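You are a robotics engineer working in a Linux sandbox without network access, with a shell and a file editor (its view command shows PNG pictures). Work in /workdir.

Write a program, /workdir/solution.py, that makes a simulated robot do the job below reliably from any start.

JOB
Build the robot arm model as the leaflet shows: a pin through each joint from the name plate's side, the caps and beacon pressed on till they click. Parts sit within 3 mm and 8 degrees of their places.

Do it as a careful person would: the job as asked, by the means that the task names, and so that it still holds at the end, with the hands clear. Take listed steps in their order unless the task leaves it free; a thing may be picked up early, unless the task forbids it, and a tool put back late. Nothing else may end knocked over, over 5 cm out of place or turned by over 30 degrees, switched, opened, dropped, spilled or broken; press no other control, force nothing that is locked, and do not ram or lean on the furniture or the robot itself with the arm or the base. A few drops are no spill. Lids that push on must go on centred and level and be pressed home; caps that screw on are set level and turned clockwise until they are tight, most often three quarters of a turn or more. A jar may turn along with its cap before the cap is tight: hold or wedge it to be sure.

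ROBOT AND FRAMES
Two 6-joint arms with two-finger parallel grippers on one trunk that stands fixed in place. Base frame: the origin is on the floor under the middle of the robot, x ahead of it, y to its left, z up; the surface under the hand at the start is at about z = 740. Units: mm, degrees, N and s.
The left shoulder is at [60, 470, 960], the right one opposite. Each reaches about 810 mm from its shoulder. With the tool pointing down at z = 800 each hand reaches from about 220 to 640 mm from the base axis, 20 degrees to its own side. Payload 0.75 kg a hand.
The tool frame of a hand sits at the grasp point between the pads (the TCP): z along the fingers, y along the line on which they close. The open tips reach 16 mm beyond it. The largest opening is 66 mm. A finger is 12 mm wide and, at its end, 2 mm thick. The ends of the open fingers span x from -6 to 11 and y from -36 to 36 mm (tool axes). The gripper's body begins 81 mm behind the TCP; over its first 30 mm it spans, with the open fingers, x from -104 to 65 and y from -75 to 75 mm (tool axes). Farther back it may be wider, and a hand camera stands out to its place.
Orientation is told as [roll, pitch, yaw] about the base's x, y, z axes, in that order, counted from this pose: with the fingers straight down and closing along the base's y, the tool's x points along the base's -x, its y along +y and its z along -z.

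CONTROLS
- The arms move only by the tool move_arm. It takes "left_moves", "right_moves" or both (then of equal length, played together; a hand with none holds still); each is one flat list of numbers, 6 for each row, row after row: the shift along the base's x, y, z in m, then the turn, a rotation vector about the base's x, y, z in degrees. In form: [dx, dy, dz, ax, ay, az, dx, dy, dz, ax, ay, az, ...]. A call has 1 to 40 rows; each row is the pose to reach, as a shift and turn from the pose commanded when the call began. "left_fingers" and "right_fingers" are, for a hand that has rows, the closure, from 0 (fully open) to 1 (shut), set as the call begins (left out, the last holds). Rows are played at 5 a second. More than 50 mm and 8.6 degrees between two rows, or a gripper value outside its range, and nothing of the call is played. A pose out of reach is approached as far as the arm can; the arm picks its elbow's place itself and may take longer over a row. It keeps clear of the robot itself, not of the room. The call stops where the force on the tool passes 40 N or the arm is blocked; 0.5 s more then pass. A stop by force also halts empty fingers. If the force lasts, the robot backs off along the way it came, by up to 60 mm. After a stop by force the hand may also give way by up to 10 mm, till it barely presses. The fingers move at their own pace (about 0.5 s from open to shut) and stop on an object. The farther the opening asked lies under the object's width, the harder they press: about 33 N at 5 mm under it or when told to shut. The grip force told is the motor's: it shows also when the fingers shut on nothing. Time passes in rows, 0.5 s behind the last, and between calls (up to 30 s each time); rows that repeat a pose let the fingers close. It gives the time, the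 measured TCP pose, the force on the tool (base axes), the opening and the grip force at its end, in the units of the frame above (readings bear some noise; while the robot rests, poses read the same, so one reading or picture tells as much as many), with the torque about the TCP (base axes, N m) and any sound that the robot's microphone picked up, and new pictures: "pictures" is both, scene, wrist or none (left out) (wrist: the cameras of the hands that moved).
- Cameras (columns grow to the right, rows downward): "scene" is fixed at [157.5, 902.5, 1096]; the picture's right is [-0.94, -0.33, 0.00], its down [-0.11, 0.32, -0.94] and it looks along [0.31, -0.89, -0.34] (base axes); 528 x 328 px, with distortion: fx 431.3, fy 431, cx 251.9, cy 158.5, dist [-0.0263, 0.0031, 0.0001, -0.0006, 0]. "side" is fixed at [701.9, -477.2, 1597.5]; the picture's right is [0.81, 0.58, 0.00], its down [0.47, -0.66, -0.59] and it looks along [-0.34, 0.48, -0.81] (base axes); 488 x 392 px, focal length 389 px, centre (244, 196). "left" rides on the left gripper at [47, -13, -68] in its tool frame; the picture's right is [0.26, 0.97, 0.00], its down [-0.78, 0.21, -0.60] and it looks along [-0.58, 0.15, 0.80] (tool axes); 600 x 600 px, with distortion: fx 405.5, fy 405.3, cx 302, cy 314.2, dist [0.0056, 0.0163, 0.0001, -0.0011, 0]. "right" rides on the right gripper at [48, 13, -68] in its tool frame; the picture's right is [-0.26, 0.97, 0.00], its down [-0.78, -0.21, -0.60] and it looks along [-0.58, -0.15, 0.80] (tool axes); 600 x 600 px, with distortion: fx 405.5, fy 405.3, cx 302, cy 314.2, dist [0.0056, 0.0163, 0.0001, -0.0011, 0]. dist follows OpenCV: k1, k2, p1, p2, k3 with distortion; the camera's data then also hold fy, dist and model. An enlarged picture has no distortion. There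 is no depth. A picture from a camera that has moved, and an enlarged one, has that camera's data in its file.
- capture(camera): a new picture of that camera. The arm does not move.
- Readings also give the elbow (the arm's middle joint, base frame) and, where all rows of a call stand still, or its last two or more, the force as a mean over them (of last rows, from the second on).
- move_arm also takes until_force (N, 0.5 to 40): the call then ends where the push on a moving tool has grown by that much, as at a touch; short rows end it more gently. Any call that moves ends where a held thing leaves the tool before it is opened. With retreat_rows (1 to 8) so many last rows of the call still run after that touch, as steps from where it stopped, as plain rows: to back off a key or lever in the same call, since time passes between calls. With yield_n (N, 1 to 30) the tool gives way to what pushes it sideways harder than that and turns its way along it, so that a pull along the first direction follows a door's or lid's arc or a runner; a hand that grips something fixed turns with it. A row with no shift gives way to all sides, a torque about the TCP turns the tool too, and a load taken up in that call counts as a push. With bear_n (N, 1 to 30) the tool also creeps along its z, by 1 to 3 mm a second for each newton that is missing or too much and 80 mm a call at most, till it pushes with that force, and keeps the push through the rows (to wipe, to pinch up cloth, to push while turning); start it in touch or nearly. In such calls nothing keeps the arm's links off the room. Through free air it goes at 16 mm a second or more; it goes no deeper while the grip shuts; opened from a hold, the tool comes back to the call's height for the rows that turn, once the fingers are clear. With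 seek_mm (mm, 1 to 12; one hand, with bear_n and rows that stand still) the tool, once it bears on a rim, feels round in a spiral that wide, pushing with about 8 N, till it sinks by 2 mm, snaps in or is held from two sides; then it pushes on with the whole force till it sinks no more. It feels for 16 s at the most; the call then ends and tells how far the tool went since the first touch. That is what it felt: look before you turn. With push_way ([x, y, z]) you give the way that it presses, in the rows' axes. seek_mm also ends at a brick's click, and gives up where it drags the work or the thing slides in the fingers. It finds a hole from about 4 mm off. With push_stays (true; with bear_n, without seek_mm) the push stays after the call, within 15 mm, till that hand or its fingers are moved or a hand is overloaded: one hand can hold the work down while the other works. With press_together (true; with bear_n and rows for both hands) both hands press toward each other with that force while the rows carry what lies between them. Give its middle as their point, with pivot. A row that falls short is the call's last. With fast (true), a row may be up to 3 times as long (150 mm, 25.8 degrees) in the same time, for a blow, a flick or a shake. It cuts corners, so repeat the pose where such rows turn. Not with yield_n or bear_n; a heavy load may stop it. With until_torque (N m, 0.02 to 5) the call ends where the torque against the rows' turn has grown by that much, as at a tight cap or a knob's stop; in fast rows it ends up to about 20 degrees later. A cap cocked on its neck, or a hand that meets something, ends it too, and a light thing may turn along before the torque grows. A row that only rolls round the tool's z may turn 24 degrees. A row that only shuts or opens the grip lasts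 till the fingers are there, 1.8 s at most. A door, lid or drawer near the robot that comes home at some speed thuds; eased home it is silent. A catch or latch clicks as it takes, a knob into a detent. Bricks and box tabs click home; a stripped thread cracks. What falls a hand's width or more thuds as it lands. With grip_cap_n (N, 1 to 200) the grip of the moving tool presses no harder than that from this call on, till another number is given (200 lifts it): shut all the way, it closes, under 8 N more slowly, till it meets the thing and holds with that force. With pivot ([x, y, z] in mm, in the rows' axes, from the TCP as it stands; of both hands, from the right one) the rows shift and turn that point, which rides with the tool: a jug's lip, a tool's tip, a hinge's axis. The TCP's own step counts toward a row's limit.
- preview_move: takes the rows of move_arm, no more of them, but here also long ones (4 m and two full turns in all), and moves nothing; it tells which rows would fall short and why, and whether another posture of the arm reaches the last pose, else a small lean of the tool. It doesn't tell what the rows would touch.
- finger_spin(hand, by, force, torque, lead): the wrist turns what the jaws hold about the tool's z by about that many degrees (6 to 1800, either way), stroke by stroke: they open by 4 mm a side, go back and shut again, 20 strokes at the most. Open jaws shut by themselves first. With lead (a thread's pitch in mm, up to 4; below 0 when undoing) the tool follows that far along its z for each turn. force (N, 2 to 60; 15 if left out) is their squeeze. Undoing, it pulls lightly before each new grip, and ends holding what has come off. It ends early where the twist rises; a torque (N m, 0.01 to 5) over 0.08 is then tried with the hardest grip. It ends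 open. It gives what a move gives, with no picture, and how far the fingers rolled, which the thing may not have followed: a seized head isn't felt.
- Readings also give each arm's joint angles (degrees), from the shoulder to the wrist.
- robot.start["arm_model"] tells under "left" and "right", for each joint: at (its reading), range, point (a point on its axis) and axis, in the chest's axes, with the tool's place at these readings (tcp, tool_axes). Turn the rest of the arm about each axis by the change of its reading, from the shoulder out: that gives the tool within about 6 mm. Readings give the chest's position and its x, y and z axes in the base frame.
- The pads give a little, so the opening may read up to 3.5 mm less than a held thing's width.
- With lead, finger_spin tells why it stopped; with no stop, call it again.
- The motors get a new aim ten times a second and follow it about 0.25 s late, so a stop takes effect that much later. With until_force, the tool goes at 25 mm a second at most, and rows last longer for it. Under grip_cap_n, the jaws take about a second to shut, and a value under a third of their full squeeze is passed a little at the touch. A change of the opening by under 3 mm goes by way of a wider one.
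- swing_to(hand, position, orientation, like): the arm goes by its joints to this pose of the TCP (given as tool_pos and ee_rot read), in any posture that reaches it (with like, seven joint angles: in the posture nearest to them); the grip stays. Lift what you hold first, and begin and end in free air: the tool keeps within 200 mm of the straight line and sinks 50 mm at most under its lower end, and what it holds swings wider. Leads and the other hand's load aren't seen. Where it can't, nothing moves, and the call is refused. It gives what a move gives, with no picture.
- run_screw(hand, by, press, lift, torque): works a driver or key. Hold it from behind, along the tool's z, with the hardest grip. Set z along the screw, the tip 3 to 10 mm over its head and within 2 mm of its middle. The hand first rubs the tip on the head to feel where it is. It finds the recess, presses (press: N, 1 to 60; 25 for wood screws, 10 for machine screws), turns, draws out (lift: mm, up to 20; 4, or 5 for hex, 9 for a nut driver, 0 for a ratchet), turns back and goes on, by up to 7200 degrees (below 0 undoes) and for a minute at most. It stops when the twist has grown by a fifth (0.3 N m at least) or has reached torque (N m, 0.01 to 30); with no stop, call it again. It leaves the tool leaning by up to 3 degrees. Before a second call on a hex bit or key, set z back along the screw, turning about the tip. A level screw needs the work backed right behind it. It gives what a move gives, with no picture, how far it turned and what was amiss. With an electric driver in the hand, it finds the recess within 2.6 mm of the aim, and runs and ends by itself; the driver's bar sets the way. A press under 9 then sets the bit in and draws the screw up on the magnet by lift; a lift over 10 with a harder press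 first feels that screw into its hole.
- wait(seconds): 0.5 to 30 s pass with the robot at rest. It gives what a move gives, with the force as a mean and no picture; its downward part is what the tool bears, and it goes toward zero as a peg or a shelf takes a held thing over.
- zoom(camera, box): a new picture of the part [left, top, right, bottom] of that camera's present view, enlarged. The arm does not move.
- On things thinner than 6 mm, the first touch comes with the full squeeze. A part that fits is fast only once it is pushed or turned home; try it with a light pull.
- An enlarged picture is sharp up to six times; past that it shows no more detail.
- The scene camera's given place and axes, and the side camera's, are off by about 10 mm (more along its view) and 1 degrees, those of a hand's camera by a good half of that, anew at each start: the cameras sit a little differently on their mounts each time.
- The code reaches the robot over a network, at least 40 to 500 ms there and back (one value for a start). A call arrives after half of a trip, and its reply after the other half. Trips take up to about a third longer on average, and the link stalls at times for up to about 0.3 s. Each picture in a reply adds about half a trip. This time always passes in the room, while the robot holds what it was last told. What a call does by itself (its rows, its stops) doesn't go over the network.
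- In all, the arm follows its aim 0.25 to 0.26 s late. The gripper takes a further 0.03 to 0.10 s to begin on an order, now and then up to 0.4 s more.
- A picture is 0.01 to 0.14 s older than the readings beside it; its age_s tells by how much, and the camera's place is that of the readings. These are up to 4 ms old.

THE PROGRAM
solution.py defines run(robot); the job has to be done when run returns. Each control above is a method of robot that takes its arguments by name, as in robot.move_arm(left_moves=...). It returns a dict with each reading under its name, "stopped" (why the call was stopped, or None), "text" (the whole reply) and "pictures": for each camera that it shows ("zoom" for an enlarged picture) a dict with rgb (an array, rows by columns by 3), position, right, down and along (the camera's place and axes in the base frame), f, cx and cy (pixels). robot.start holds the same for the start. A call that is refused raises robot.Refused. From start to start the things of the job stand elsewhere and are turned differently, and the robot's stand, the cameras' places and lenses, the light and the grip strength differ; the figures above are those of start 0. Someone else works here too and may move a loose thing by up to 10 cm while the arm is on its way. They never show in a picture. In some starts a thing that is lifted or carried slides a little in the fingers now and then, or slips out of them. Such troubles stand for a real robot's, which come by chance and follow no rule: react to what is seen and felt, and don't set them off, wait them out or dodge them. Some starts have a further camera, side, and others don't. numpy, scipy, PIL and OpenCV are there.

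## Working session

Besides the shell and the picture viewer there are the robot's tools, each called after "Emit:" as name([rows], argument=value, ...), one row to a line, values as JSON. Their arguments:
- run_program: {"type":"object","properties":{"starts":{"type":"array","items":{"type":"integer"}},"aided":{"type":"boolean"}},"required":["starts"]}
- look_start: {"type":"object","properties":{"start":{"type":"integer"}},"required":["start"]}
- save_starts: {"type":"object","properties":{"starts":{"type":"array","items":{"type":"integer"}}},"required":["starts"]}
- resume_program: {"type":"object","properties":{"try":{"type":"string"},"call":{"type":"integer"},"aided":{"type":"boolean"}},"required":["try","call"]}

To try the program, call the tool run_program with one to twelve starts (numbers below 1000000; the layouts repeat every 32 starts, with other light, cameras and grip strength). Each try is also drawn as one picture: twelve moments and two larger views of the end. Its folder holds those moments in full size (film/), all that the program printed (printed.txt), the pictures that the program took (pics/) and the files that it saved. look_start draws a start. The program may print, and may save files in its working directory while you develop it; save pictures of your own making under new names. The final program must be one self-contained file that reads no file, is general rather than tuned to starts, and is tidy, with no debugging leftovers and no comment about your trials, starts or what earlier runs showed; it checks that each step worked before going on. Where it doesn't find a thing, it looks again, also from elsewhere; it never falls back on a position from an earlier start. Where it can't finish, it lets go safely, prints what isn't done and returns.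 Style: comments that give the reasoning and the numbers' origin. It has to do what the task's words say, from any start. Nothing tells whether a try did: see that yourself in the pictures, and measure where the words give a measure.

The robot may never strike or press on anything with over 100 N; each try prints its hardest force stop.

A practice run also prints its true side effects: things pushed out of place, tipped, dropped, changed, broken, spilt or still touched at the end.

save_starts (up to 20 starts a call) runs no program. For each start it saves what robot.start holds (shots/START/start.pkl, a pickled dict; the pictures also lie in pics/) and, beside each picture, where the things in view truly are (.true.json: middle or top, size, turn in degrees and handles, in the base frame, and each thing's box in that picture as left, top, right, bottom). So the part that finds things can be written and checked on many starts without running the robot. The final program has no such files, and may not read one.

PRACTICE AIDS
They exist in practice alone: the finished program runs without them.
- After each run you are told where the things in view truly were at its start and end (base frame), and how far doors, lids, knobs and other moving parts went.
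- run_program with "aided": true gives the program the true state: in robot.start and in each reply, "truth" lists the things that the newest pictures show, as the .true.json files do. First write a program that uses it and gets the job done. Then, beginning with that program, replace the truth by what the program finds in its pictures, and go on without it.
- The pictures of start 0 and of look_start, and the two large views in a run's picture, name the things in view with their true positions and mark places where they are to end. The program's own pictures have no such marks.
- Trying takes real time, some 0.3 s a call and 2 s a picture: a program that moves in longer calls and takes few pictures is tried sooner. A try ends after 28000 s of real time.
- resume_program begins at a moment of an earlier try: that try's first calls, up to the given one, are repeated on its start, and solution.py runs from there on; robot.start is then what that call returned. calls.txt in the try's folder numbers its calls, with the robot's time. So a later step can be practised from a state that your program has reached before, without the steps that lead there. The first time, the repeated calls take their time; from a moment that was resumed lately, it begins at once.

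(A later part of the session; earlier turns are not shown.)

```bash
cd /workdir; cat src/e_plan.py
```

```text
from d_see import *


# ----------------------------------------------------------------------------
# Planning: which hand takes a part, how, and by what way.
# ----------------------------------------------------------------------------

def packed(xs, ys, zs, radius):
    """Balls (x, y, z, radius) that fill a box, corners included."""
    spans = [np.linspace(a + 0.6 * radius, b - 0.6 * radius, math.ceil((b - a) / radius / 1.3)) for a, b in (xs, ys, zs)]
    return np.array([(*centre, radius) for centre in itertools.product(*spans)])


KNUCKLE = (-28, 26), (8, 38), (-81, -48)   # what joins a finger to its rail


def finger_balls():
    balls = list(packed(*KNUCKLE, 12))
    for share in np.linspace(0, 1, 14) ** 1.3:
        a, b, d, c = FINGER[:4] + (FINGER[4:] - FINGER[:4]) * share
        for p, q in ((a, b), (b, c), (c, d), (d, a)):
            balls += [(*point, 2 * share) for point in np.linspace(p, q, int(norm(q - p) / (3 + 5 * share)) + 1, endpoint=False)]
    return np.array(balls)


BODY_BALLS = np.vstack([packed(*block) for block in HAND_BODY])
FINGER_BALLS = finger_balls()
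STAND_OFF = 70.0   # from this far back along its fingers a hand has a good view of what it is to grip
HUNG = 2.5         # pins and caps are let go this far short of their seats, and squeezed home together
# Where the base's middle is best put (x, y, heading), and how far off that may be.  By the arms' reach, only there can
# the right hand, which alone gets at the pins and caps, work on both sides of the model while the left one helps.
WORK_PLACE, WORK_LEEWAY = np.array([372, -10, -100]), np.array([35, 35, 15])
SPARE = 15.0       # the fingers open this much wider than what they are to grip


@functools.lru_cache(32)
def hand_balls(width):
    return np.vstack([BODY_BALLS] + [(FINGER_BALLS + (0, width / 2, 0, 0)) * (1, s, 1, 1) for s in (1, -1)])


@functools.cache
def hand_shape(width, opening):
    """All that a hand takes up while its fingers move between two widths."""
    swept = [np.vstack([(solid + (0, w / 2, 0)) * (1, s, 1) for w in (width, opening)]) for solid in (FINGER, box(*KNUCKLE)) for s in (1, -1)]
    return Shape(swept + [box(*spans) for *spans, _ in HAND_BODY], spacing=100)


def skin(thing):
    """A thing's edges as balls."""
    points = thing.shape.edge[::max(1, len(thing.shape.edge) // 250)]
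    return np.c_[points, np.zeros(len(points))]


def carried(poses, balls):
    """The balls at each of the poses."""
    poses = np.asarray(poses)
    centres = balls[:, :3] @ np.swapaxes(poses[..., :3, :3], -1, -2) + poses[..., None, :3, 3]
    return np.concatenate([centres, np.broadcast_to(balls[:, 3:], centres.shape[:-1] + (1,))], -1)


def facing(arm, eye, target, roll=0.0):
    """The tool pose that has the camera at `eye` and the target in the free part of its picture, above the fingertips."""
    R = rot(Z, heading(eye - arm.shoulder) + roll) @ np.diag([-1.0, 1, -1])
    R = turn_onto(R @ (-0.23, 0.06 * arm.side, 1), target - eye) @ R
    return pose(R, eye - R @ arm.design_mount[:3, 3])


class Grasp:
    """The tool's pose in a thing's frame, the width between the pads, and how much wider than that the thing may prove."""

    def __init__(self, tool, width, cost=0.0, slack=0.0):
        self.tool, self.width, self.cost, self.slack = tool, width, cost, slack
        self.opening = min(width + SPARE + slack, OPEN)

    def clears(self, thing):
        """Whether nothing but the pads touches the thing."""
        balls = np.vstack([carried(self.tool, hand_balls(min(self.width + 1.5 + 1.5 * self.slack, OPEN - 2))),
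                           carried(self.tool @ shift(z=-20), hand_balls(self.opening))])
        return (thing.shape.distance(balls[:, :3], 31) > balls[:, 3]).all()

    def coming(self, tool):
        return carried([tool @ shift(z=-back) for back in (0, 12, 30, STAND_OFF)], hand_balls(self.opening))


@functools.cache
def grasps(thing):
    """All ways to grip a thing squarely at its holds.  The very tips of the fingers hold least well."""
    found, turns = [], range(0, 360, 5 if len(thing.shape.solids) == 1 or thing.round else 10)
    for (point, line, width, cost), way, turn, reach in itertools.product(thing.holds, (1, -1)[:2 - thing.round], turns, (5, 9, 13, 15)):
        R = turn_onto(Y, way * line) @ rot(Y, turn)
        found.append(Grasp(pose(R, point - R @ (PAD, 0, reach)), width, cost + (reach / 13) ** 4))
    return [grasp for grasp in found if grasp.clears(thing)]


def rough_grasps(thing):
    """Ways to grip a thing askew, good enough to fetch it from where no hand gets at it squarely."""
    up = thing.pose[2, :3]
    found = [Grasp(turned_about(twin @ g.tool, rot(up, turn), apply(twin @ g.tool, (PAD, 0, 9))), g.width, g.cost + abs(turn) / 4, 12)
             for g in grasps(thing) for twin in thing.twins[:2] for turn in (-33, -22, -11, 11, 22, 33) if (twin @ g.tool)[:3, 2] @ up < -0.3]
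    return [grasp for grasp in found if grasp.clears(thing)]


def pinches(top, bottom, reach):
    """Grasps along a pin's axis between two heights; the fingertips end 17 mm less `reach` beyond the axis."""
    R = turn_onto(Y, Z)
    return [Grasp(pose(R @ rot(Z, turn), (0, 0, (top + bottom) / 2)) @ shift(-PAD - 1, 0, -reach), top - bottom + 4) for turn in (0, 180)]


def pokes(top):
    """Poses in which the fingertips, a little apart, touch the end of a round thing."""
    found = []
    for lean in range(-60, 61, 15):
        R = rot(Y, 180 + lean)
        tips = FINGER[:4:2] @ R.T
        found.append(Grasp(pose(R, (-tips[:, 0].mean(), 0, top - tips[:, 2].min())), 8 - SPARE, abs(lean) / 45))
    return found


class Station:
    """A pose, in the room or on a mate, in which a thing is picked up or let go, and the straight way by which it leaves or comes."""

    def __init__(self, local, away=50 * Z, mate=None):
        self.local, self.local_away, self.mate = local, away, mate

    @property
    def pose(self):
        return self.mate.pose @ self.local if self.mate else self.local

    @property
    def away(self):
        return self.mate.pose[:3, :3] @ self.local_away if self.mate else self.local_away


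class Leg:
    """One carry: an arm and its grasp, the tool's poses at both ends, and the station where it ends (None: the other hand)."""

    def __init__(self, arm, grasp, first, last=None, station=None):
        self.arm, self.grasp, self.first, self.last, self.station = arm, grasp, first, last, station


class Planner:
    def __init__(self, kit, arms):
        self.kit, self.arms = kit, arms
        self.base_path = []   # poses through which the base has yet to slide

    def others(self, *ignored):
        """All that is in the way, but for these things and what they carry."""
        return [t for t in self.kit.things if t.known and not any(link in ignored for link in t.chain)]

    def room(self, balls, things, enough=20.0):
        """The least distance of each set of balls from the table, the walls, the robot's platform and the things."""
        points, radius = balls[..., :3].reshape(-1, 3), balls[..., 3].ravel()
        x, y, z = points.T
        far = np.minimum.reduce([z - TABLE, 915 - x, y + 605, np.maximum(x - 178, z - 842), radius + enough])
        for thing in things:
            near = np.flatnonzero(((points - thing.middle) ** 2).sum(1) < (thing.shape.radius + radius + enough) ** 2)
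            if len(near):
                inside = apply(inv(thing.pose), points[near])
                far[near] = np.minimum(far[near], thing.shape.distance(inside, enough + radius[near].max()))
        return (far - radius).reshape(balls.shape[:-1]).min(-1)

    def arm_balls(self, arm, path, width):
        """Forearm, hand and load of an arm along a path of joint angles."""
        elbow, wrist, tools = arm.frames(path)
        balls = np.vstack([BODY_BALLS, hand_balls(width)[len(BODY_BALLS)::3]] + ([carried(arm.held.local, skin(arm.held)[::3])] if arm.held else []))
        link = np.stack([np.c_[wrist + (elbow - wrist) * share, np.full(len(path), 45.0)] for share in np.linspace(0, 1, 7)], 1)
        return np.concatenate([carried(tools, balls), link], 1)

    def arm_room(self, arm, path, width, elbow_room=0.0):
        balls = self.arm_balls(arm, path, width)
        other = self.arms[arm is self.arms[0]]
        theirs = self.arm_balls(other, other.q[None], other.width)[0]
        apart = [(cdist(ours[:, :3], theirs[:, :3]) - ours[:, 3:] - theirs[:, 3]).min() for ours in balls]
        return np.minimum(self.room(balls, self.others(*self.arms)), np.array(apart) - elbow_room)

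    def route(self, arm, goal, width):
        """Joint angles by which an arm gets to a pose, clear of everything.  Tipping the shoulder back lifts the hand."""
        start, (end, awkward) = arm.q, arm.joints_for(goal, 4)
        if np.isinf(awkward):
            raise Trouble(f"the {arm.name} arm does not reach there")
        ends = self.arm_room(arm, np.array([start, end]), width)
        places = arm.tool_at([start, end])[:, :3, 3]

        @functools.cache
        def free(a, b):
            path = np.linspace(a, b, int(np.abs(np.subtract(b, a)) @ (10, 10, 7, 3, 4, 2) / 22) + 2)
            away = cdist(arm.tool_at(path)[:, :3, 3], places)
            return (self.arm_room(arm, path, width) > np.minimum((ends - 1 + 0.1 * away).min(1), 18)).all()

        def lifted(q, by, drawn_in):
            return np.clip(q + by * np.array([0, -1 - drawn_in, 1.4 * drawn_in, 0, 0, 0]), LOWEST, HIGHEST) if by else q

        behind, awkward = arm.joints_for(goal @ shift(z=-50))
        for near, drawn_in in itertools.product([end, behind] if awkward < np.inf else [end], (0, 0.7)):
            for a, b in sorted(itertools.product((0, 6, 13, 22, 34), repeat=2), key=sum):
                corners = [tuple(q) for q in (start, lifted(start, a, drawn_in), lifted(near, b, drawn_in), near, end)]
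                if all(p == q or free(p, q) for p, q in zip(corners, corners[1:])):
                    return np.array(list(dict.fromkeys(corners)))
        raise Trouble(f"the {arm.name} arm finds no free way there")

    def viewpoint(self, point, distance, arms, things=(), unlike=()):
        """An arm and a pose from which it sees what these things have round a point, and not from where `unlike` look."""
        choices = []
        for bearing, height in itertools.product(range(0, 360, 20), (15, 30, 45, 60, 75) if things else (55, 75)):
            way = rot(Z, bearing) @ rot(Y, -height) @ X
            eye = point + distance * way
            for arm in arms:
                tools = np.array([facing(arm, eye, point, roll) for roll in range(-90, 91, 30)])
                joints, awkward = arm.joints_for(tools)
                costs = awkward + norm(joints - arm.q) / 100 + sum(4 * (way @ unit(other - point)) ** 4 for other in unlike)
                choices += [(costs[k], arm, joints[k], eye) for k in np.argsort(costs)[:2] if costs[k] < np.inf]
        best = np.inf, None, None
        for cost, arm, q, eye in sorted(choices, key=lambda c: c[0]):
            if cost < best[0] and self.arm_room(arm, q[None], OPEN, 60)[0] > 18:
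                cost += sum(8 * self.share_hidden(thing, point, eye, arm) for thing in things)
                best = min(best, (cost, arm, arm.tool_at(q)), key=lambda b: b[0])
        if not best[1]:
            raise Trouble("no hand gets a view of the place")
        return best[1:]

    def share_hidden(self, thing, point, eye, arm):
        """How much of a thing's edges near a point the other hand and the other things hide from an arm's eye."""
        edges = apply(thing.pose, thing.shape.edge[thing.shape.visible_edges(apply(inv(thing.pose), eye))[0]])
        edges = edges[np.argsort(norm(edges - point))[:160:4]]
        other = self.arms[arm is self.arms[0]]
        balls, rays = self.arm_balls(other, other.q[None], other.width)[0], unit(edges - eye)
        ahead = np.clip(rays @ (balls[:, :3] - eye).T, 0, norm(edges - eye)[:, None] + 200)
        hidden = (norm(eye + rays[:, None] * ahead[..., None] - balls[:, :3]) < balls[:, 3] + 4 * (balls[:, 3] > 0)).any(1)
        for t in self.kit.things:
            if t.known and t is not thing and norm(t.middle - point) < t.shape.radius + 120:
                hidden |= t.shape.hides(apply(inv(t.pose), eye), apply(inv(t.pose), edges - 2 * rays))
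        return hidden.mean()

    def effort(self, arm, tools, away):
        """How awkward it is to work at (arrays of) tool poses, to come there and to leave."""
        lifted = tools.copy()
        lifted[..., :3, 3] += away
        lean = np.degrees(np.arccos(np.clip(-tools[..., 2, 2], -1, 1)))
        return sum(arm.joints_for(T)[1] for T in (tools, lifted, tools @ shift(z=-STAND_OFF))) / 2 + (lean / 45) ** 2

    def tightness(self, thing, tool, grasp, away):
        """What it costs to have so little room round the hand as it comes, grips and leaves (inf: it would touch)."""
        leaving = carried([moved(tool, away * share) for share in (0, 0.3, 0.6, 1)], hand_balls(grasp.width + 1))
        room = self.room(np.concatenate([grasp.coming(tool), leaving]), [t for t in self.others() if t is not thing], 5).min()
        return (5 - room) ** 2 / 12 if room > 0.8 else np.inf

    def free_stations(self, thing, rests=None):
        """Poses in which a thing can be laid down on free parts of the table."""
        grid = np.array(list(itertools.product(range(250, 680, 25), range(-450, 451, 25), [TABLE + 3])))
        things = self.others(thing)
        taken = np.vstack([carried(t.pose, skin(t)) for t in things] + [carried(T, skin(self.kit.base)) for T in self.base_path])[:, :2]
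        free = cKDTree(taken).query(grid[:, :2])[0] > max(thing.shape.radius + 8, 40)
        for t in things:
            free &= t.shape.distance(apply(inv(t.pose), grid)) > 0
        grid = grid[free]
        # Where both arms reach, and where each works best.
        wanted = [(400, 0), (520, 0), (300, 170), (300, -170), (430, 330), (430, -330)]
        spots = {tuple(grid[norm(grid[:, :2] - spot).argmin()]) for spot in wanted if len(grid)}
        yaws = range(0, 360, 360 if thing.round else 20)
        return [Station(thing.lying(rot(Z, yaw) @ rest, spot)) for spot in spots for rest in rests or thing.rests[:thing.steady] for yaw in yaws]

    def reach_costs(self, thing, stations, options):
        """The tool's poses in a thing's frame, by twin and grasp, and their costs by station, arm, twin and grasp."""
        own = thing.twins[:, None] @ np.array([g.tool for g in options])
        lowest = np.vstack([BODY_BALLS, np.c_[np.vstack(fingers_at(OPEN / 2)), np.zeros(16)]])
        cost = np.full((len(stations), 2) + own.shape[:2], np.inf, np.float32)
        # A hand should see the point where its part meets the mate; its camera takes in 36 degrees to each side.
        tips = [np.linalg.inv(own @ arm.design_mount) @ np.r_[thing.tip - 10 * Z, 1] for arm in self.arms]
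        blind = [np.clip(np.degrees(np.arctan2(np.abs(p[..., :2]).max(-1), p[..., 2])) - 30, 0, 20) / 4 for p in tips]
        for s, station in enumerate(stations):
            tools = station.pose @ own
            clear = (tools[..., 2, :3] @ lowest[:, :3].T - lowest[:, 3]).min(-1) + tools[..., 2, 3] > TABLE - 1
            for a, arm in enumerate(self.arms):
                cost[s, a][clear] = self.effort(arm, tools[clear], station.away) + bool(station.mate) * blind[a][clear]
        return own, cost + np.array([g.cost / 2 for g in options], np.float32)

    def carry(self, thing, options, ends, stops=(), lift=50):
        """The best series of carries that takes a thing to one of the ends, laying it down at stops where need be.

        Reach is worked out for all grasps at all stations; room is checked only for those that the best series uses.
        """
        if not options:
            return [], np.inf
        stations = [Station(thing.pose, lift * Z), *stops, *ends]
        own, cost = self.reach_costs(thing, stations, options)
        checked = set()
        if thing.parent in self.arms:
            cost[0] = np.inf
            cost[0, self.arms.index(thing.parent), 0, 0], checked = 0, {(0, 0, 0)}
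        least, first_end = cost.min(2), 1 + len(stops)
        for _ in range(1500):
            # What it costs to finish from each station, with no carry more, with one, with two and with three.
            left = [np.where(np.arange(len(stations)) >= first_end, 0, np.inf).astype(np.float32)]
            for _ in range(3 if stops else 1):
                holding = (least + left[-1][:, None, None]).min(0)
                left.append(np.minimum(left[0], (least + holding).min((1, 2)) + 3))
            if np.isinf(left[-1][0]):
                break
            legs, s, sound = [], 0, True
            while s < first_end:
                total = least[s] + least + left[-2 - len(legs)][:, None, None]
                total[0] = np.inf
                after, a, g = np.unravel_index(total.argmin(), total.shape)
                tools = []
                for k in (s, after):
                    twin = cost[k, a, :, g].argmin()
                    tools.append(stations[k].pose @ own[twin, g])
                    if (k, twin, g) not in checked:
                        checked.add((k, twin, g))
                        cost[k, :, twin, g] += self.tightness(thing, tools[-1], options[g], stations[k].away)
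                        least[k], sound = cost[k].min(1), False
                legs.append(Leg(self.arms[a], options[g], *tools, stations[after]))
                s = after
            if sound:
                return legs, left[-1][0] - 3
        return [], np.inf

    def grips(self, thing, station, arm):
        """The ways in which an arm can hold a thing at a station: (cost, grasp, the tool's pose)."""
        options = grasps(thing)
        own, cost = self.reach_costs(thing, [station], options)
        tools, cost = station.pose @ own, cost[0, self.arms.index(arm)]
        found = [(cost[twin, g] + self.tightness(thing, tools[twin, g], options[g], station.away), options[g], tools[twin, g])
                 for g, twin in enumerate(cost.argmin(0)) if cost[twin, g] < 10]
        return [grip for grip in found if grip[0] < np.inf]

    def meeting(self, thing, tools):
        """A pose in free air in which both arms hold a thing at ease, given each one's tool in the thing's frame."""
        poses = np.tile(np.eye(4), (3000, 1, 1))
        poses[:, :3, :3] = Rotation.random(len(poses), RANDOM).as_matrix()
        poses[:, :3, 3] = RANDOM.uniform((300, -150, 930), (580, 150, 1130), (len(poses), 3))
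        costs, joints = 0, {}
        for arm, tool in tools.items():
            both = poses[:, None] @ np.array([tool, tool @ shift(z=-STAND_OFF)])
            joints[arm], awkward = arm.joints_for(both)
            costs = costs + awkward.sum(1) + both[:, 0, :3, 2] @ (0, 2 * arm.side, 1)   # each from its own side, and from above
        for k in np.argsort(costs)[:80]:
            balls = np.vstack([carried(poses[k], skin(thing)), *(np.vstack(self.arm_balls(arm, joints[arm][k], OPEN)) for arm in tools)])
            if costs[k] < 4 and self.room(balls, self.others(thing), 50) > 45:
                return poses[k]

    def hand_over(self, thing):
        """The best way to bring a part to its seat by passing it from hand to hand, which also turns it any way."""
        best, seat = ([], np.inf), self.seat(thing)
        for giver, taker in (self.arms, self.arms[::-1]):
            firsts = [(*grip, inv(thing.pose) @ grip[2]) for grip in self.grips(thing, Station(thing.pose), giver)]
            lasts = [(*grip, twin @ grip[1].tool) for grip in (self.grips(thing, seat, taker) if firsts else ())
                     for twin in thing.twins[::3 if thing.round else 1]]
            if not lasts:
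                continue
            # Pairs whose hands and fingertips are far apart are the likeliest to keep clear of each other.
            hands, tips = (cdist(*([apply(grip[3], z * Z) for grip in side] for side in (firsts, lasts))) for z in (-100, 10))
            costs = np.add.outer(*([grip[0] for grip in side] for side in (firsts, lasts))) + 4 * np.exp(-tips / 20) + (140 / hands.clip(1)) ** 4
            for i, j in zip(*np.unravel_index(np.argsort(costs, None)[:2500], costs.shape)):
                (_, first, picked, given), (_, last, seated, taken), cost = firsts[i], lasts[j], costs[i, j] + 3
                if cost > best[1] - 0.5:
                    break
                balls = np.vstack(last.coming(inv(given) @ taken)[::2])
                room = (hand_shape(first.width, first.opening).distance(balls[:, :3], 45) - balls[:, 3]).min()
                cost += max(12 - room, 0) ** 2 / 16
                if room > 3 and cost < best[1] - 0.5 and (T := self.meeting(thing, {giver: given, taker: taken})) is not None:
                    best = [Leg(giver, first, picked, T @ given), Leg(taker, last, T @ taken, seated, seat)], cost
        return best

    def seat(self, thing):
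        short = HUNG * (thing in self.kit.pins + self.kit.caps)
        return Station(thing.seat @ shift(z=short), thing.seat[:3, 2] * (thing.depth + min(20, 4 + thing.depth + 3 * short)), thing.mate)

    def way_to_seat(self, thing):
        """Straight if that is easy, else by way of the table or of the other hand."""
        ways = [self.carry(thing, grasps(thing), [self.seat(thing)])]
        if ways[0][1] > (14 if thing.parent else 8):   # what comes from a tray would roll or topple on the table
            legs, cost = self.carry(thing, grasps(thing), [self.seat(thing)], self.free_stations(thing))
            ways.append((legs, cost + 6 * bool(thing.parent)))
            if ways[1][1] > 8:
                ways.append(self.hand_over(thing))
        self.cost = [round(float(w[1]), 1) for w in ways]#DEV
        return min(ways, key=lambda way: way[1])[0]

    def way_aside(self, thing):
        stations = self.free_stations(thing)
        return self.carry(thing, grasps(thing), stations)[0] or self.carry(thing, rough_grasps(thing), stations)[0]

    def loose_parts(self, near):
        """The other parts that lie about, nearest first."""
        return sorted((t for t in self.others(near) if t.mate and not t.parent), key=lambda t: norm(t.middle - near.middle) - t.shape.radius)

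    def lying_on(self, thing):
        """The parts that would be lifted along with this one."""
        lifted = carried([moved(thing.pose, up * Z) for up in range(6, 50, 4)], skin(thing))
        return [t for t in self.loose_parts(thing) if t.middle[2] > thing.middle[2] and self.room(lifted, [t]).min() < 0.5]

    def poke(self, thing, arms):
        """A pose in which a hand's fingertips stand against the top of a round thing."""
        options = pokes(thing.shape.high[2])
        tools = thing.pose @ thing.twins[:, None] @ np.array([g.tool for g in options])
        choices = []
        for arm in arms:
            joints, awkward = arm.joints_for(tools[:, :, None] @ np.array([shift(z=-6), shift(z=-STAND_OFF)]))
            # The camera sees most from above the fingers.
            costs = awkward.sum(2) + [g.cost for g in options] + tools[..., 2, 2] - tools[..., 2, 0]
            choices += [(costs[k, g], joints[k, g], Leg(arm, options[g], tools[k, g])) for k, g in np.argwhere(costs < np.inf)]
        for _, joints, leg in sorted(choices, key=lambda c: c[0]):
            if self.arm_room(leg.arm, joints, leg.grasp.opening, 35).min() > 2.5:
                return leg
        raise Trouble(f"no hand gets behind the {thing.name}")

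    def base_way(self):
        """Poses through which to slide the base to near its best place, and the loose parts that lie in that way.

        The way has two corners and an end, each (x, y, heading); it is improved by random trial on a map of the table.
        """
        base, things = self.kit.base, self.others(self.kit.base)
        x, y = np.mgrid[0:900:CELL, -600:600:CELL]
        fixed, loose = x - 195, np.zeros(x.shape, int)   # the distance from what has to stay; a bit for each loose part
        for k, thing in enumerate(things):
            free = np.ones(x.shape, np.uint8)
            for solid in thing.shape.solids:
                cv2.fillConvexPoly(free, cv2.convexHull(np.round((apply(thing.pose, solid)[:, 1::-1] + (600, 0)) / CELL).astype(np.int32)), 0)
            far = cv2.distanceTransform(free, cv2.DIST_L2, 5) * CELL
            if thing.mate and not thing.parent:
                loose |= (far < 16) << k
            else:
                fixed = np.minimum(fixed, far)
        centre = base.shape.middle * (1, 1, 0)
        rim = (base.shape.edge[base.shape.edge[:, 2] < 0.1] - centre)[::4] @ (1, 1j, 0)
        start = np.r_[base.middle[:2], heading(base.pose[:, 0])]

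        def filled(ways):
            corners = np.concatenate([np.broadcast_to(start, ways[:, :1].shape), ways], 1)
            return np.linspace(corners[:, :-1], corners[:, 1:], 21, axis=2)[:, :, 1:].reshape(len(ways), -1, 3)

        def judged(ways):
            path = filled(ways)
            swept = (path[..., :1] + 1j * (path[..., 1:2] + 600) + rim * np.exp(1j * np.radians(path[..., 2:]))) / CELL
            cells = np.clip(swept.real.round().astype(int), 0, len(x) - 1), np.clip(swept.imag.round().astype(int), 0, x.shape[1] - 1)
            room, hit = fixed[cells].min(2), np.bitwise_or.reduce(loose[cells], (1, 2))[:, None] >> np.arange(len(things)) & 1
            off = ways[:, -1] - WORK_PLACE
            off[:, 2] = (off[:, 2] + 180) % 360 - 180
            # The hand that sets the name plate needs this much room between the model and the robot's platform.
            cramped = np.clip(182 - ways[:, -1, 0] - (np.exp(1j * np.radians(ways[:, -1, 2:])) * (62 - 174j, -8 - 174j)).real.min(1), 0, None)
            place = ((off / WORK_LEEWAY) ** 2).sum(1) + (cramped / 3) ** 2 + np.exp(-room[:, -1] / 15) * 4
            way = norm(np.diff(path, axis=1) * (1, 1, 1.5)).sum(1) / 400 + (np.clip(12 - room, 0, None) ** 2 * 20 + np.exp(-room / 15) * 3).mean(1)
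            return place + way + 1.5 * hit.sum(1), hit

        ways = np.array([np.linspace(start, WORK_PLACE + (0, 0, turn), 4)[1:] for turn in (0, 360)])
        for spread in np.geomspace(70, 2, 24):
            tried = ways[RANDOM.integers(len(ways), size=300)] + RANDOM.normal(0, spread, (300, 3, 3)) * (RANDOM.random((300, 3, 3)) < 0.5)
            ways = np.vstack([ways, tried])
            ways = ways[np.argsort(judged(ways)[0])[:30]]
        path = np.array([pose(rot(Z, yaw), (px, py, TABLE)) @ shift(*-centre) for px, py, yaw in filled(ways[:1])[0]])
        return path, list(itertools.compress(things, judged(ways[:1])[1][0]))

    def drag(self, path):
        """The grip by which a hand takes the base farthest along a path, and through how many of its poses."""
        base, shoulder = self.kit.base, self.kit.shoulder
        handle = shoulder if shoulder.parent is base else base
        moves, choices, best = np.array([base.pose, *path]) @ inv(base.pose), [], (np.inf, None, 0)
        for arm, grasp in itertools.product(self.arms, grasps(handle)):
            effort = np.maximum.accumulate(self.effort(arm, moves @ handle.pose @ grasp.tool, 0 * Z))
            costs = (effort + grasp.cost)[1:] - 12 * np.arange(1, len(moves)) / len(path)
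            choices.append((costs.min(), costs, arm, grasp))
        for least, costs, arm, grasp in sorted(choices, key=lambda c: c[0]):
            tools = moves @ handle.pose @ grasp.tool
            if least < best[0] and least + (tight := self.tightness(handle, tools[0], grasp, 0 * Z)) < best[0]:
                clear = np.minimum.accumulate(self.room(carried(tools[1:], BODY_BALLS), self.others(base)) > 8)
                costs = np.where(clear, costs + tight, np.inf)
                best = min(best, (costs.min(), Leg(arm, grasp, tools[0]), costs.argmin() + 1), key=lambda b: b[0])
        if not best[1]:
            raise Trouble("no hand can slide the base")
        return handle, *best[1:]
```

```bash
cd /workdir; sed -n 1,260p src/f_job.py
```

```text
from e_plan import *


# ----------------------------------------------------------------------------
# The job.
# ----------------------------------------------------------------------------

# Views of the left hand (eye, target, roll) that cover its half of the table twice over; mirrored for the right.
SURVEY = [((280, 130, 1170), (380, 20, 740), 50), ((260, 130, 1160), (310, 80, 740), 60), ((250, 70, 1090), (400, -20, 740), 85),
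          ((300, 120, 1170), (640, 0, 790), 50), ((420, 190, 1110), (420, 0, 740), -40), ((400, 260, 1160), (450, 260, 740), -60),
          ((440, 300, 1140), (600, 330, 740), 15), ((330, 230, 1170), (430, 220, 740), 40), ((280, 350, 1170), (330, 350, 740), 30)]
CAPPED = 47.0   # from a pin's head to the top of its cap, once that has clicked


class Job:
    def __init__(self, robot):
        self.rig, self.kit = Rig(robot), Kit()
        self.belief, self.planner = Belief(self.kit, self.rig.arms), Planner(self.kit, self.rig.arms)
        self.parked = set()
        self.doubtful = set()   # things that may not be where they are taken to be
        self.unclicked = {*self.kit.caps, self.kit.beacon}
        self.base_placed = False

    def say(self, *words):#DEV
        pass#DEV
    step = say#DEV

    # Getting about

    def back_out(self, arm):
        goal, arm.way_out = arm.way_out, None
        if goal is not None:
            if not arm.held and arm.width < arm.opening - 3:
                self.rig.grip(arm, arm.opening)
            self.rig.line(arm, goal, 9)

    def park(self, arm):
        self.back_out(arm)
        if arm not in self.parked:
            aside = pose(np.diag([-1.0, 1, -1]), (280, 450 * arm.side, 1080))
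            self.rig.travel(arm, self.planner.route(arm, aside, arm.width))
            self.parked.add(arm)

    def go(self, arm, goal, width=None, alone=True):
        """Takes a hand to a pose; if `alone`, the other one first gets out of its way."""
        if alone:
            self.park(self.rig.other(arm))
        self.back_out(arm)
        route = self.planner.route(arm, goal, max(arm.width, width or 0))
        self.parked.discard(arm)
        self.rig.travel(arm, route, width)

    # Looking

    def picture(self, arm, round_about=None):
        """A hand camera's whole view, or the 150 mm round about a point, enlarged."""
        robot, corner, size = self.rig.robot, np.zeros(2), SIZE
        if round_about is not None:
            lens, point = robot.start["pictures"][arm.name], apply(inv(arm.tool @ arm.mount), round_about)
            scale = lens["f"] / max(point[2], 50)
            size = min(round(150 * scale), SIZE)
            corner = np.clip(point[:2] * scale + (lens["cx"], lens["cy"]) - size / 2, 0, SIZE - size).round()
        first = arm.white is None
        picture = Picture(arm, robot.zoom(camera=arm.name, box=[int(v) for v in (*corner, *corner + size)])["pictures"]["zoom"])
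        if first:
            self.belief.observe(picture, arm.jaws, 0.1)
        picture.blank_hands(self.rig.other(arm))
        return picture

    def study(self, picture, *wanted):
        """Learns from all that a picture shows, the largest things first.  Returns those of the wanted that were seen."""
        belief, scores = self.belief, {}
        for thing in sorted(self.planner.others(self.kit.leaflet), key=lambda t: -t.shape.radius):
            if thing in wanted:
                scores[thing] = belief.observe(picture, thing, 0.12, belief.LIKELY)
            elif norm(thing.middle - picture.pose[:3, 3]) < 0.8 * picture.f:
                scores[thing] = belief.observe(picture, thing)
                if not thing.parent and scores[thing] is not None and scores[thing] < 0.15 and belief.share_shown(picture, thing) > 0.8:
                    self.doubtful.add(thing)
        self.last = picture, scores#DEV
        return {thing for thing in wanted if (scores[thing] or 0) > belief.LIKELY}

    def look(self, arm, *wanted, point=None):
        """Whether the wanted things are seen: by a hand's own camera, or by the other's if that watches a point."""
        seen, helper = self.study(self.picture(arm), *wanted), self.rig.other(arm)
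        if point is not None and helper not in self.parked:
            seen |= self.study(self.picture(helper, point), *wanted)
        return len(seen) == len(wanted)

    def watch(self, arm, point, *things):
        """Brings the free hand to where it sees the other one's work from aside; a single camera judges depth poorly."""
        other = self.rig.other(arm)
        with contextlib.suppress(Trouble):
            self.go(arm, self.planner.viewpoint(point, 260, [arm], things, [(other.tool @ other.mount)[:3, 3]])[1], OPEN, alone=False)

    def views(self, point, distance, count, *things):
        """Pictures of a place from different sides."""
        eyes = []
        for _ in range(count):
            arm, tool = self.planner.viewpoint(point, distance, self.rig.arms, things, eyes)
            self.go(arm, tool, OPEN)
            eyes.append((tool @ arm.mount)[:3, 3])
            yield self.picture(arm)

    def survey(self, astray=0.0):
        pictures = []
        for arm in self.rig.arms:
            mirror = np.array([1, arm.side, 1])
            for eye, target, roll in SURVEY:
                with contextlib.suppress(Trouble):
                    eye = eye + astray * RANDOM.uniform((-0.5, -0.5, -1), (1, 1, 0))
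                    self.go(arm, facing(arm, eye * mirror, target * mirror, roll * arm.side), OPEN)
                    pictures.append(self.picture(arm))
        return pictures

    def take_stock(self):
        """Finds all things; the base comes first, since it calibrates both arms against each other."""
        kit, belief = self.kit, self.belief
        for arm in self.rig.arms:
            self.rig.regain_aim(arm)
        for astray in (0, 40, 60):
            pictures = self.survey(astray)
            if any(belief.find(kit.base, [picture], 15, 5) for picture in pictures):
                break
        else:
            raise Trouble("the base is not to be seen")
        for picture in pictures:
            belief.observe(picture, kit.base, 0.4)
        belief.find_leaflet(kit.leaflet, pictures)
        for thing in (kit.finger_tray, kit.pin_tray, *kit.cradles, kit.shoulder, kit.forearm, kit.upper_arm, kit.head,
                      kit.ring, kit.cube, kit.beacon, kit.motor, kit.weight):
            if thing in kit.cradles:
                tray, cradle = kit.cradles[thing]
                if not tray.known:
                    self.locate(tray)
                belief.put(thing, tray, tray.pose @ cradle, 1, 2)
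            else:
                score = (#DEV
                belief.find_anyhow(thing, pictures)
                )#DEV
                self.say("found", thing.name, round(100 * score), thing.known and (thing.middle.round(), thing.pose[2, :3].round(2)))#DEV
            for picture in pictures if thing.known else ():
                belief.observe(picture, thing, 0.4)

    def locate(self, thing):
        """Finds a thing again: where it was, round about there, and at last all over the table."""
        belief, pictures = self.belief, []
        self.doubtful.discard(thing)
        self.say("locate", thing.name)#DEV
        if thing.known:
            belief.shake(thing, (5, 5, 1), (1, 1, 5))
            with contextlib.suppress(Trouble):
                for picture in self.views(thing.middle, 230 + thing.shape.radius, 2):
                    pictures.append(picture)
                    self.study(picture)
            if len(pictures) == 2 and all((belief.observe(picture, thing) or 0) > belief.SURE for picture in pictures):
                return
        if not (pictures and belief.find_anyhow(thing, pictures)) and not belief.find_anyhow(thing, pictures + self.survey(40)):
            raise Trouble(f"the {thing.name} is not to be found")
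        self.say("found", thing.name, thing.middle.round(), thing.pose[2, :3].round(2))#DEV
        self.doubtful.discard(thing)

    def sits(self, part):
        """Whether a part is in its seat, with a margin on what the job allows.  A pin has yet to be pushed home with its cap."""
        off = own_step(part.twin_near(part.goal, part.pose), part.pose)
        self.say("sits", part.name, off)#DEV
        short = 5 if part in self.unclicked else 14 if self.kit.cap_of.get(part) in self.unclicked else 2.2
        return norm(off[:2]) < 2.5 and -3 < off[2] < short and norm(off[3:]) < (12 if part in self.unclicked else 6.5)

    def unseat(self, part):
        """Takes it that a part, and all that it carries, is loose somewhere."""
        for thing, where in [(t, t.pose) for t in self.kit.parts if part in t.chain]:
            self.belief.put(thing, None, where, 2, 3)
            self.doubtful.add(thing)
            if thing in (*self.kit.caps, self.kit.beacon):
                self.unclicked.add(thing)

    def inspect(self):
        """Looks the model over from several sides; a part that is missing or out of its seat has to be fitted again."""
        base, belief = self.kit.base, self.belief
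        scores = {part: [] for part in self.kit.parts if base in part.chain}
        if not scores:
            return
        belief.loosen(base)
        for part in scores:
            belief.shake(part, (0.5, 0.5, 2), 1, part.goal)
        for picture in self.views(apply(base.pose, (30, 0, 90)), 260, 4, *scores):
            self.study(picture, base)
            for part, seen in scores.items():
                seen += [belief.match(picture, part).score] if belief.share_shown(picture, part) > 0.3 else []
        for part, seen in scores.items():
            if base in part.chain and (max(seen, default=1) < 0.28 or not self.sits(part)):
                self.say("UNSEAT", part.name, seen)#DEV
                self.unseat(part)

    # Handling

    def reach_for(self, thing, leg, alone=True):
        """Brings the open fingers round a thing, looking at it on the way; returns the pose that they were to take."""
        arm, grasp, root = leg.arm, leg.grasp, thing.chain[-1]

        def tool(back):
            return thing.twin_near(thing.pose, leg.first @ inv(grasp.tool)) @ grasp.tool @ shift(z=-back)

        self.go(arm, tool(STAND_OFF), grasp.opening, alone)
        arm.way_out, arm.opening = tool(STAND_OFF), grasp.opening
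        for back, pace in ((26, 12), (0, 6)):
            self.belief.shake(thing if root in self.rig.arms else root, (1.5, 1.5, 0.3), (0.5, 0.5, 2))
            if not self.look(arm, thing):
                self.doubtful |= {thing, root} - {*self.rig.arms}
                raise Trouble(f"the {thing.name} is not where it was")
            if back and gap(arm.tool, tool(STAND_OFF))[0] > 6:
                self.rig.line(arm, tool(STAND_OFF))
            self.rig.line(arm, tool(back), pace)
        for _ in range(2):
            if gap(arm.tool, tool(0))[0] > 1.3:
                self.rig.line(arm, tool(0))
        arm.way_out = tool(STAND_OFF)
        return tool(0)

    def grip(self, thing, leg, alone=True):
        meant = self.reach_for(thing, leg, alone)
        self.rig.grip(leg.arm, 0)
        self.say("grip", thing.name, own_step(leg.arm.tool, meant), leg.arm.width)#DEV
        if not -4 < leg.arm.width - leg.grasp.width < 2.5 + leg.grasp.slack:
            self.doubtful.add(thing)
            raise Trouble(f"the fingers shut to {leg.arm.width:.0f} mm on the {thing.name}")
        return meant

    def take_hold(self, thing, leg):
        """Picks a thing up, or takes it from the other hand."""
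        arm, other = leg.arm, self.rig.other(leg.arm)
        meant = self.grip(thing, leg, alone=not other.held)
        squared = stepped(arm.tool, own_step(arm.tool, meant) * (1, 0, 1, 0, 1, 0))   # the pads centre and square what they grip
        self.belief.put(thing, arm, squared @ inv(meant) @ thing.pose, 0.3 + leg.grasp.slack / 4, 0.7 + leg.grasp.slack, arm.pads)
        arm.held, arm.way_out = thing, None
        if other.held:
            other.held = None
            self.let_go(other)
        else:
            self.rig.line(arm, moved(arm.tool, 50 * Z))

    def let_go(self, arm):
        """The fingers first open just enough to free the thing, so that it cannot spring away if it is under strain."""
        if arm.held:
            self.belief.put(arm.held, None, arm.held.pose, 2, 3)
        arm.held, arm.way_out = None, arm.tool @ shift(z=-STAND_OFF)
        self.rig.grip(arm, arm.width + 3.5 if arm.width + 7 < arm.opening else arm.opening)
        self.back_out(arm)

    def see_in_hand(self, arm, mm, degrees, *more, point=None):
        """Measures how a thing is held, allowing that it has slid so far in the fingers, or if need be much farther."""
        for mm, degrees in ((mm, degrees), (6, 15)):
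            self.belief.shake(arm.held, (mm, mm / 8, mm), (degrees / 8, degrees, degrees / 8), arm.pads)
            if self.look(arm, arm.held, *more, point=point):
                return
        raise Trouble(f"the {arm.held.name}{' or its place' * len(more)} is not to be seen")

    def lay_down(self, leg):
        arm, thing = leg.arm, leg.arm.held
```

```bash
cd /workdir; sed -n 260,520p src/f_job.py
```

```text
        arm, thing = leg.arm, leg.arm.held

        def tool(above):
            return moved(thing.twin_near(leg.station.pose, leg.last @ thing.local) @ inv(thing.local), above * Z)

        self.go(arm, tool(50))
        with contextlib.suppress(Trouble):
            self.see_in_hand(arm, 2, 5)
        arm.way_out = tool(50)
        self.rig.line(arm, tool(0.3), 6, free=False)
        self.let_go(arm)
        if not self.look(arm, thing):
            self.doubtful.add(thing)

    def put_aside(self, arm):
        """Lays down what a hand holds, however it holds it."""
        thing, planner = arm.held, self.planner
        with contextlib.suppress(Trouble):
            self.see_in_hand(arm, 2, 5)
        for rests in (None, [thing.pose[:3, :3]]):
            for leg in planner.carry(thing, [Grasp(inv(thing.local), arm.width)], planner.free_stations(thing, rests))[0]:
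                return self.lay_down(leg)
        raise Trouble(f"there is no place to lay down the {thing.name}")

    def move_aside(self, thing):
        """Moves a loose part to a free place; where that cannot be done yet, a part that hinders it."""
        for part in self.planner.lying_on(thing) or [thing, *self.planner.loose_parts(thing)[:2]]:
            for leg in self.planner.way_aside(part):
                self.say("aside", part.name, leg.arm.name, leg.grasp.slack)#DEV
                self.take_hold(part, leg)
                return self.put_aside(leg.arm)
        self.doubtful.add(thing)
        raise Trouble(f"no hand gets at the {thing.name}")

    def place_base(self):
        """Slides the base, which is too heavy to lift, to where both hands can work on it."""
        base, planner = self.kit.base, self.planner
        path, blockers = planner.base_way()
        planner.base_path = path[2::3]
        self.say("base way", apply(path[-1], base.shape.middle)[:2], heading(path[-1][:, 0]), [b.name for b in blockers])#DEV
        if blockers:
            return self.move_aside(blockers[0])
        while max(np.divide(gap(base.pose, path[-1]), (8, 4))) > 1 and not self.base_placed:
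            handle, leg, count = planner.drag(path)
            arm = leg.arm
            self.grip(handle, leg)
            hold = inv(base.pose) @ arm.tool
            for k, goal in enumerate(path[:count], 1):
                if k in (20, 40, count) or max(np.divide(gap(base.pose, goal), (40, 20))) > 1:
                    grip = level(inv(base.pose) @ arm.tool @ inv(hold)) @ hold
                    try:
                        self.rig.line(arm, goal @ grip, 8, free=False)
                    finally:
                        arm.way_out = arm.tool @ shift(z=-STAND_OFF)
                        self.belief.put(base, None, level(arm.tool @ inv(grip), TABLE), (2, 2, 0.3), (0.3, 0.3, 6), handle.pose)
                    if not self.look(arm, base):
                        raise Trouble("the base has not followed the hand")
                    self.say("drag", k, own_step(goal, base.pose), arm.force, arm.width)#DEV
            self.back_out(arm)
            self.belief.put(base, None, level(base.pose, TABLE), (2, 2, 0.1), (0.05, 0.05, 2))
            self.look(arm, base)
            self.base_placed, path = count == len(path), path[min(count, len(path) - 1):]
        self.base_placed, planner.base_path = True, []
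        self.locate(base)

    # Fitting

    def poke(self, thing, arms, beyond):
        """Sets the fingertips against a round part in its seat and pushes it home; the hand stays there."""
        leg = self.planner.poke(thing, arms)
        arm = leg.arm

        def tool(short):
            return thing.twin_near(thing.goal, leg.first @ inv(leg.grasp.tool)) @ shift(z=short) @ leg.grasp.tool

        start = tool(thing.short) @ shift(z=-STAND_OFF)
        self.go(arm, start, leg.grasp.opening, alone=len(arms) > 1)
        arm.way_out, arm.opening = start, leg.grasp.opening
        self.look(arm, thing, thing.mate)
        self.rig.line(arm, tool(thing.short + 6))
        self.look(arm, thing, thing.mate)
        self.say("poke", thing.name, thing.short, angle(leg.first[:3, 2], -Z))#DEV
        self.rig.line(arm, tool(-beyond), 2, free=False)
        self.belief.loosen(self.kit.base)

    def insert(self, leg):
        """Lines a held part up with its seat by eye, and feeds it in by steps, watching whether it goes."""
        arm, part, kit, rig = leg.arm, leg.arm.held, self.kit, self.rig
        gate, hover = apply(part.goal, part.tip + part.depth * Z), norm(leg.station.away)
        end = 1.5 if part in kit.pins + kit.caps else 0.5

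        def tool(short):
            return moved(part.twin_near(part.goal, leg.last @ part.local) @ inv(part.local), part.goal[:3, 2] * short)

        def measure(mm, degrees):
            """How far the part's tip is off its line, and how far short of its seat."""
            self.see_in_hand(arm, mm, degrees, part.mate, point=gate)
            x, y, z = apply(inv(part.goal) @ part.twin_near(part.pose, part.goal), part.tip) - part.tip
            self.say("at", np.array([x, y, z]), own_step(part.goal, part.twin_near(part.pose, part.goal))[3:], arm.force)#DEV
            return math.hypot(x, y), z

        def feed():
            for _ in range(4):
                rig.line(arm, tool(part.depth + 5), 6)
                if measure(0.3, 0.7)[0] < 1.3:
                    break
            seated, axis = tool(0), part.goal[:3, 2]
            for before, short in itertools.pairwise([part.depth + 5, *np.arange(part.depth - 6, end + 5, -13), end]):
                rig.line(arm, moved(seated, axis * short), 3, moved(seated, axis * before), free=False)
                self.belief.loosen(kit.base)
                aside, left = measure(0.8, 2)
                if aside > 3.5 or left > short + 3:
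                    self.say("STUCK", short)#DEV
                    return False
            return True

        clicks = rig.clicks
        self.go(arm, tool(hover))
        self.watch(rig.other(arm), gate, part, part.mate)
        measure(2, 5)
        if part in kit.caps:   # the pin slides at a touch, so the other hand has to back it
            self.poke(kit.pin_of[part], [rig.other(arm)], 0.5)
            measure(0.3, 0.7)
        for _ in range(3):
            arm.way_out = tool(hover)
            if feed():
                break
            self.back_out(arm)
            self.belief.loosen(kit.base)
            measure(2, 5)
        else:
            raise Trouble(f"the {part.name} does not go into its seat")
        # The arm is a spring of about 1.3 N/mm behind some 9 N of friction: pressing is aiming beyond the seat.
        seated, axis = tool(0), part.goal[:3, 2]
        for before, beyond in itertools.pairwise((0, 4, 9, 15) if part is kit.beacon else ()):
            if rig.clicks == clicks:
                rig.line(arm, moved(seated, -axis * beyond), 2, moved(seated, -axis * before), free=False)
                self.say("press", beyond, arm.force, rig.clicks - clicks)#DEV
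        self.let_go(arm)
        self.back_out(rig.other(arm))
        self.belief.put(part, part.mate, part.twin_near(part.pose, part.goal), 0, 0)
        self.belief.loosen(kit.base)
        self.belief.shake(part, (1, 1, 3), 2, part.goal)
        if not (self.look(arm, part, point=gate) and self.sits(part)):
            raise Trouble(f"the {part.name} does not sit right")
        if rig.clicks > clicks:
            self.unclicked.discard(part)

    def press_on(self, part):
        """A cap is squeezed on against its pin's head, which puts no load on the model; the beacon is pushed down."""
        rig, clicks = self.rig, self.rig.clicks
        if part is self.kit.beacon:
            self.poke(part, rig.arms, 16)
            home = False
        else:
            pin = self.kit.pin_of[part]
            bottom = apply(inv(pin.pose) @ part.pose, part.shape.high)[2]
            legs, _ = self.planner.carry(pin, pinches(pin.shape.high[2], bottom), [Station(pin.pose, 0 * Z)], lift=0)
            if not legs:
                raise Trouble(f"no hand gets at the {part.name}")
            self.reach_for(pin, legs[0])
            rig.grip(legs[0].arm, 0)
            home = CAPPED - 4 < legs[0].arm.width < CAPPED - 0.9   # the pads give by some 1.4 mm
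            self.say("pinched", legs[0].arm.width)#DEV
        self.say("pressed", part.name, rig.clicks - clicks)#DEV
        if home or rig.clicks > clicks:
            self.unclicked.discard(part)
        for arm in [arm for arm in rig.arms if arm.way_out is not None]:
            self.back_out(arm)
            self.belief.loosen(self.kit.base)
            self.look(arm, part)
        if part in self.unclicked:
            raise Trouble(f"the {part.name} has not clicked")

    def advance(self, part):
        """Takes the next step toward having a part fitted."""
        planner = self.planner
        if part.parent is part.mate:
            return self.press_on(part)
        if not part.known:
            return self.locate(part)
        legs = [] if planner.lying_on(part) else planner.way_to_seat(part)
        self.say("plan", part.name, legs and planner.cost, [(l.arm.name, l.grasp.width, round(angle(l.first[:3, 2], -Z)), round(angle(l.last[:3, 2], -Z))) for l in legs])#DEV
        if legs:
            self.take_hold(part, legs[0])
            if not legs[0].station:
                self.go(legs[0].arm, legs[0].last)
                self.see_in_hand(legs.pop(0).arm, 2, 5)
                self.take_hold(part, legs[0])
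            (self.insert if legs[0].station.mate else self.lay_down)(legs[0])
        elif any(planner.grips(part, planner.seat(part), arm) for arm in self.rig.arms):
            self.move_aside(part)
        else:
            self.base_placed = False

    def regroup(self):
        """After a setback: gets both hands out and empty, and finds out how things stand."""
        for arm in self.rig.arms:
            if arm.held and arm.width < 1:
                thing, arm.held = arm.held, None
                self.belief.put(thing, None, thing.lying(thing.rests[0], thing.middle), 0.1, 0.1)
                self.doubtful.add(thing)
            self.back_out(arm)
        for arm in self.rig.arms:
            if arm.held:
                self.put_aside(arm)

    @property
    def undone(self):
        return [part for part in self.kit.parts if part.parent is not part.mate or part in self.unclicked]

    def build(self):
        steps, shaken, inspected = collections.Counter(), False, False
        while self.undone or not inspected:
            part = (self.undone or [self.kit.base])[0]
            steps[part] += 1
            if steps[part] > 24:
                raise Trouble(f"it gets no further with the {part.name}")
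            self.step(part, shaken)#DEV
            try:
                if shaken:
                    self.regroup()
                    self.locate(self.kit.base)
                    self.inspect()
                    shaken = False
                elif self.doubtful:
                    self.locate(min(self.doubtful, key=self.kit.things.index))
                elif not self.base_placed:
                    self.place_base()
                elif self.undone:
                    inspected = False
                    self.advance(part)
                else:
                    self.inspect()
                    inspected = True
            except Trouble as trouble:
                self.say("TROUBLE", trouble)#DEV
                shaken = True

    def stand_clear(self):
        for step in (self.regroup, *(functools.partial(self.park, arm) for arm in self.rig.arms * 2)):
            with contextlib.suppress(Trouble):
                step()


def run(robot):
    job = Job(robot)
    try:
        job.take_stock()
        job.build()
    except Trouble as trouble:
        print(f"Stopped: {trouble}.")
    job.stand_clear()
    print("Not fitted: " + ", ".join(part.name for part in job.undone) if job.undone else "The model is built.")
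```

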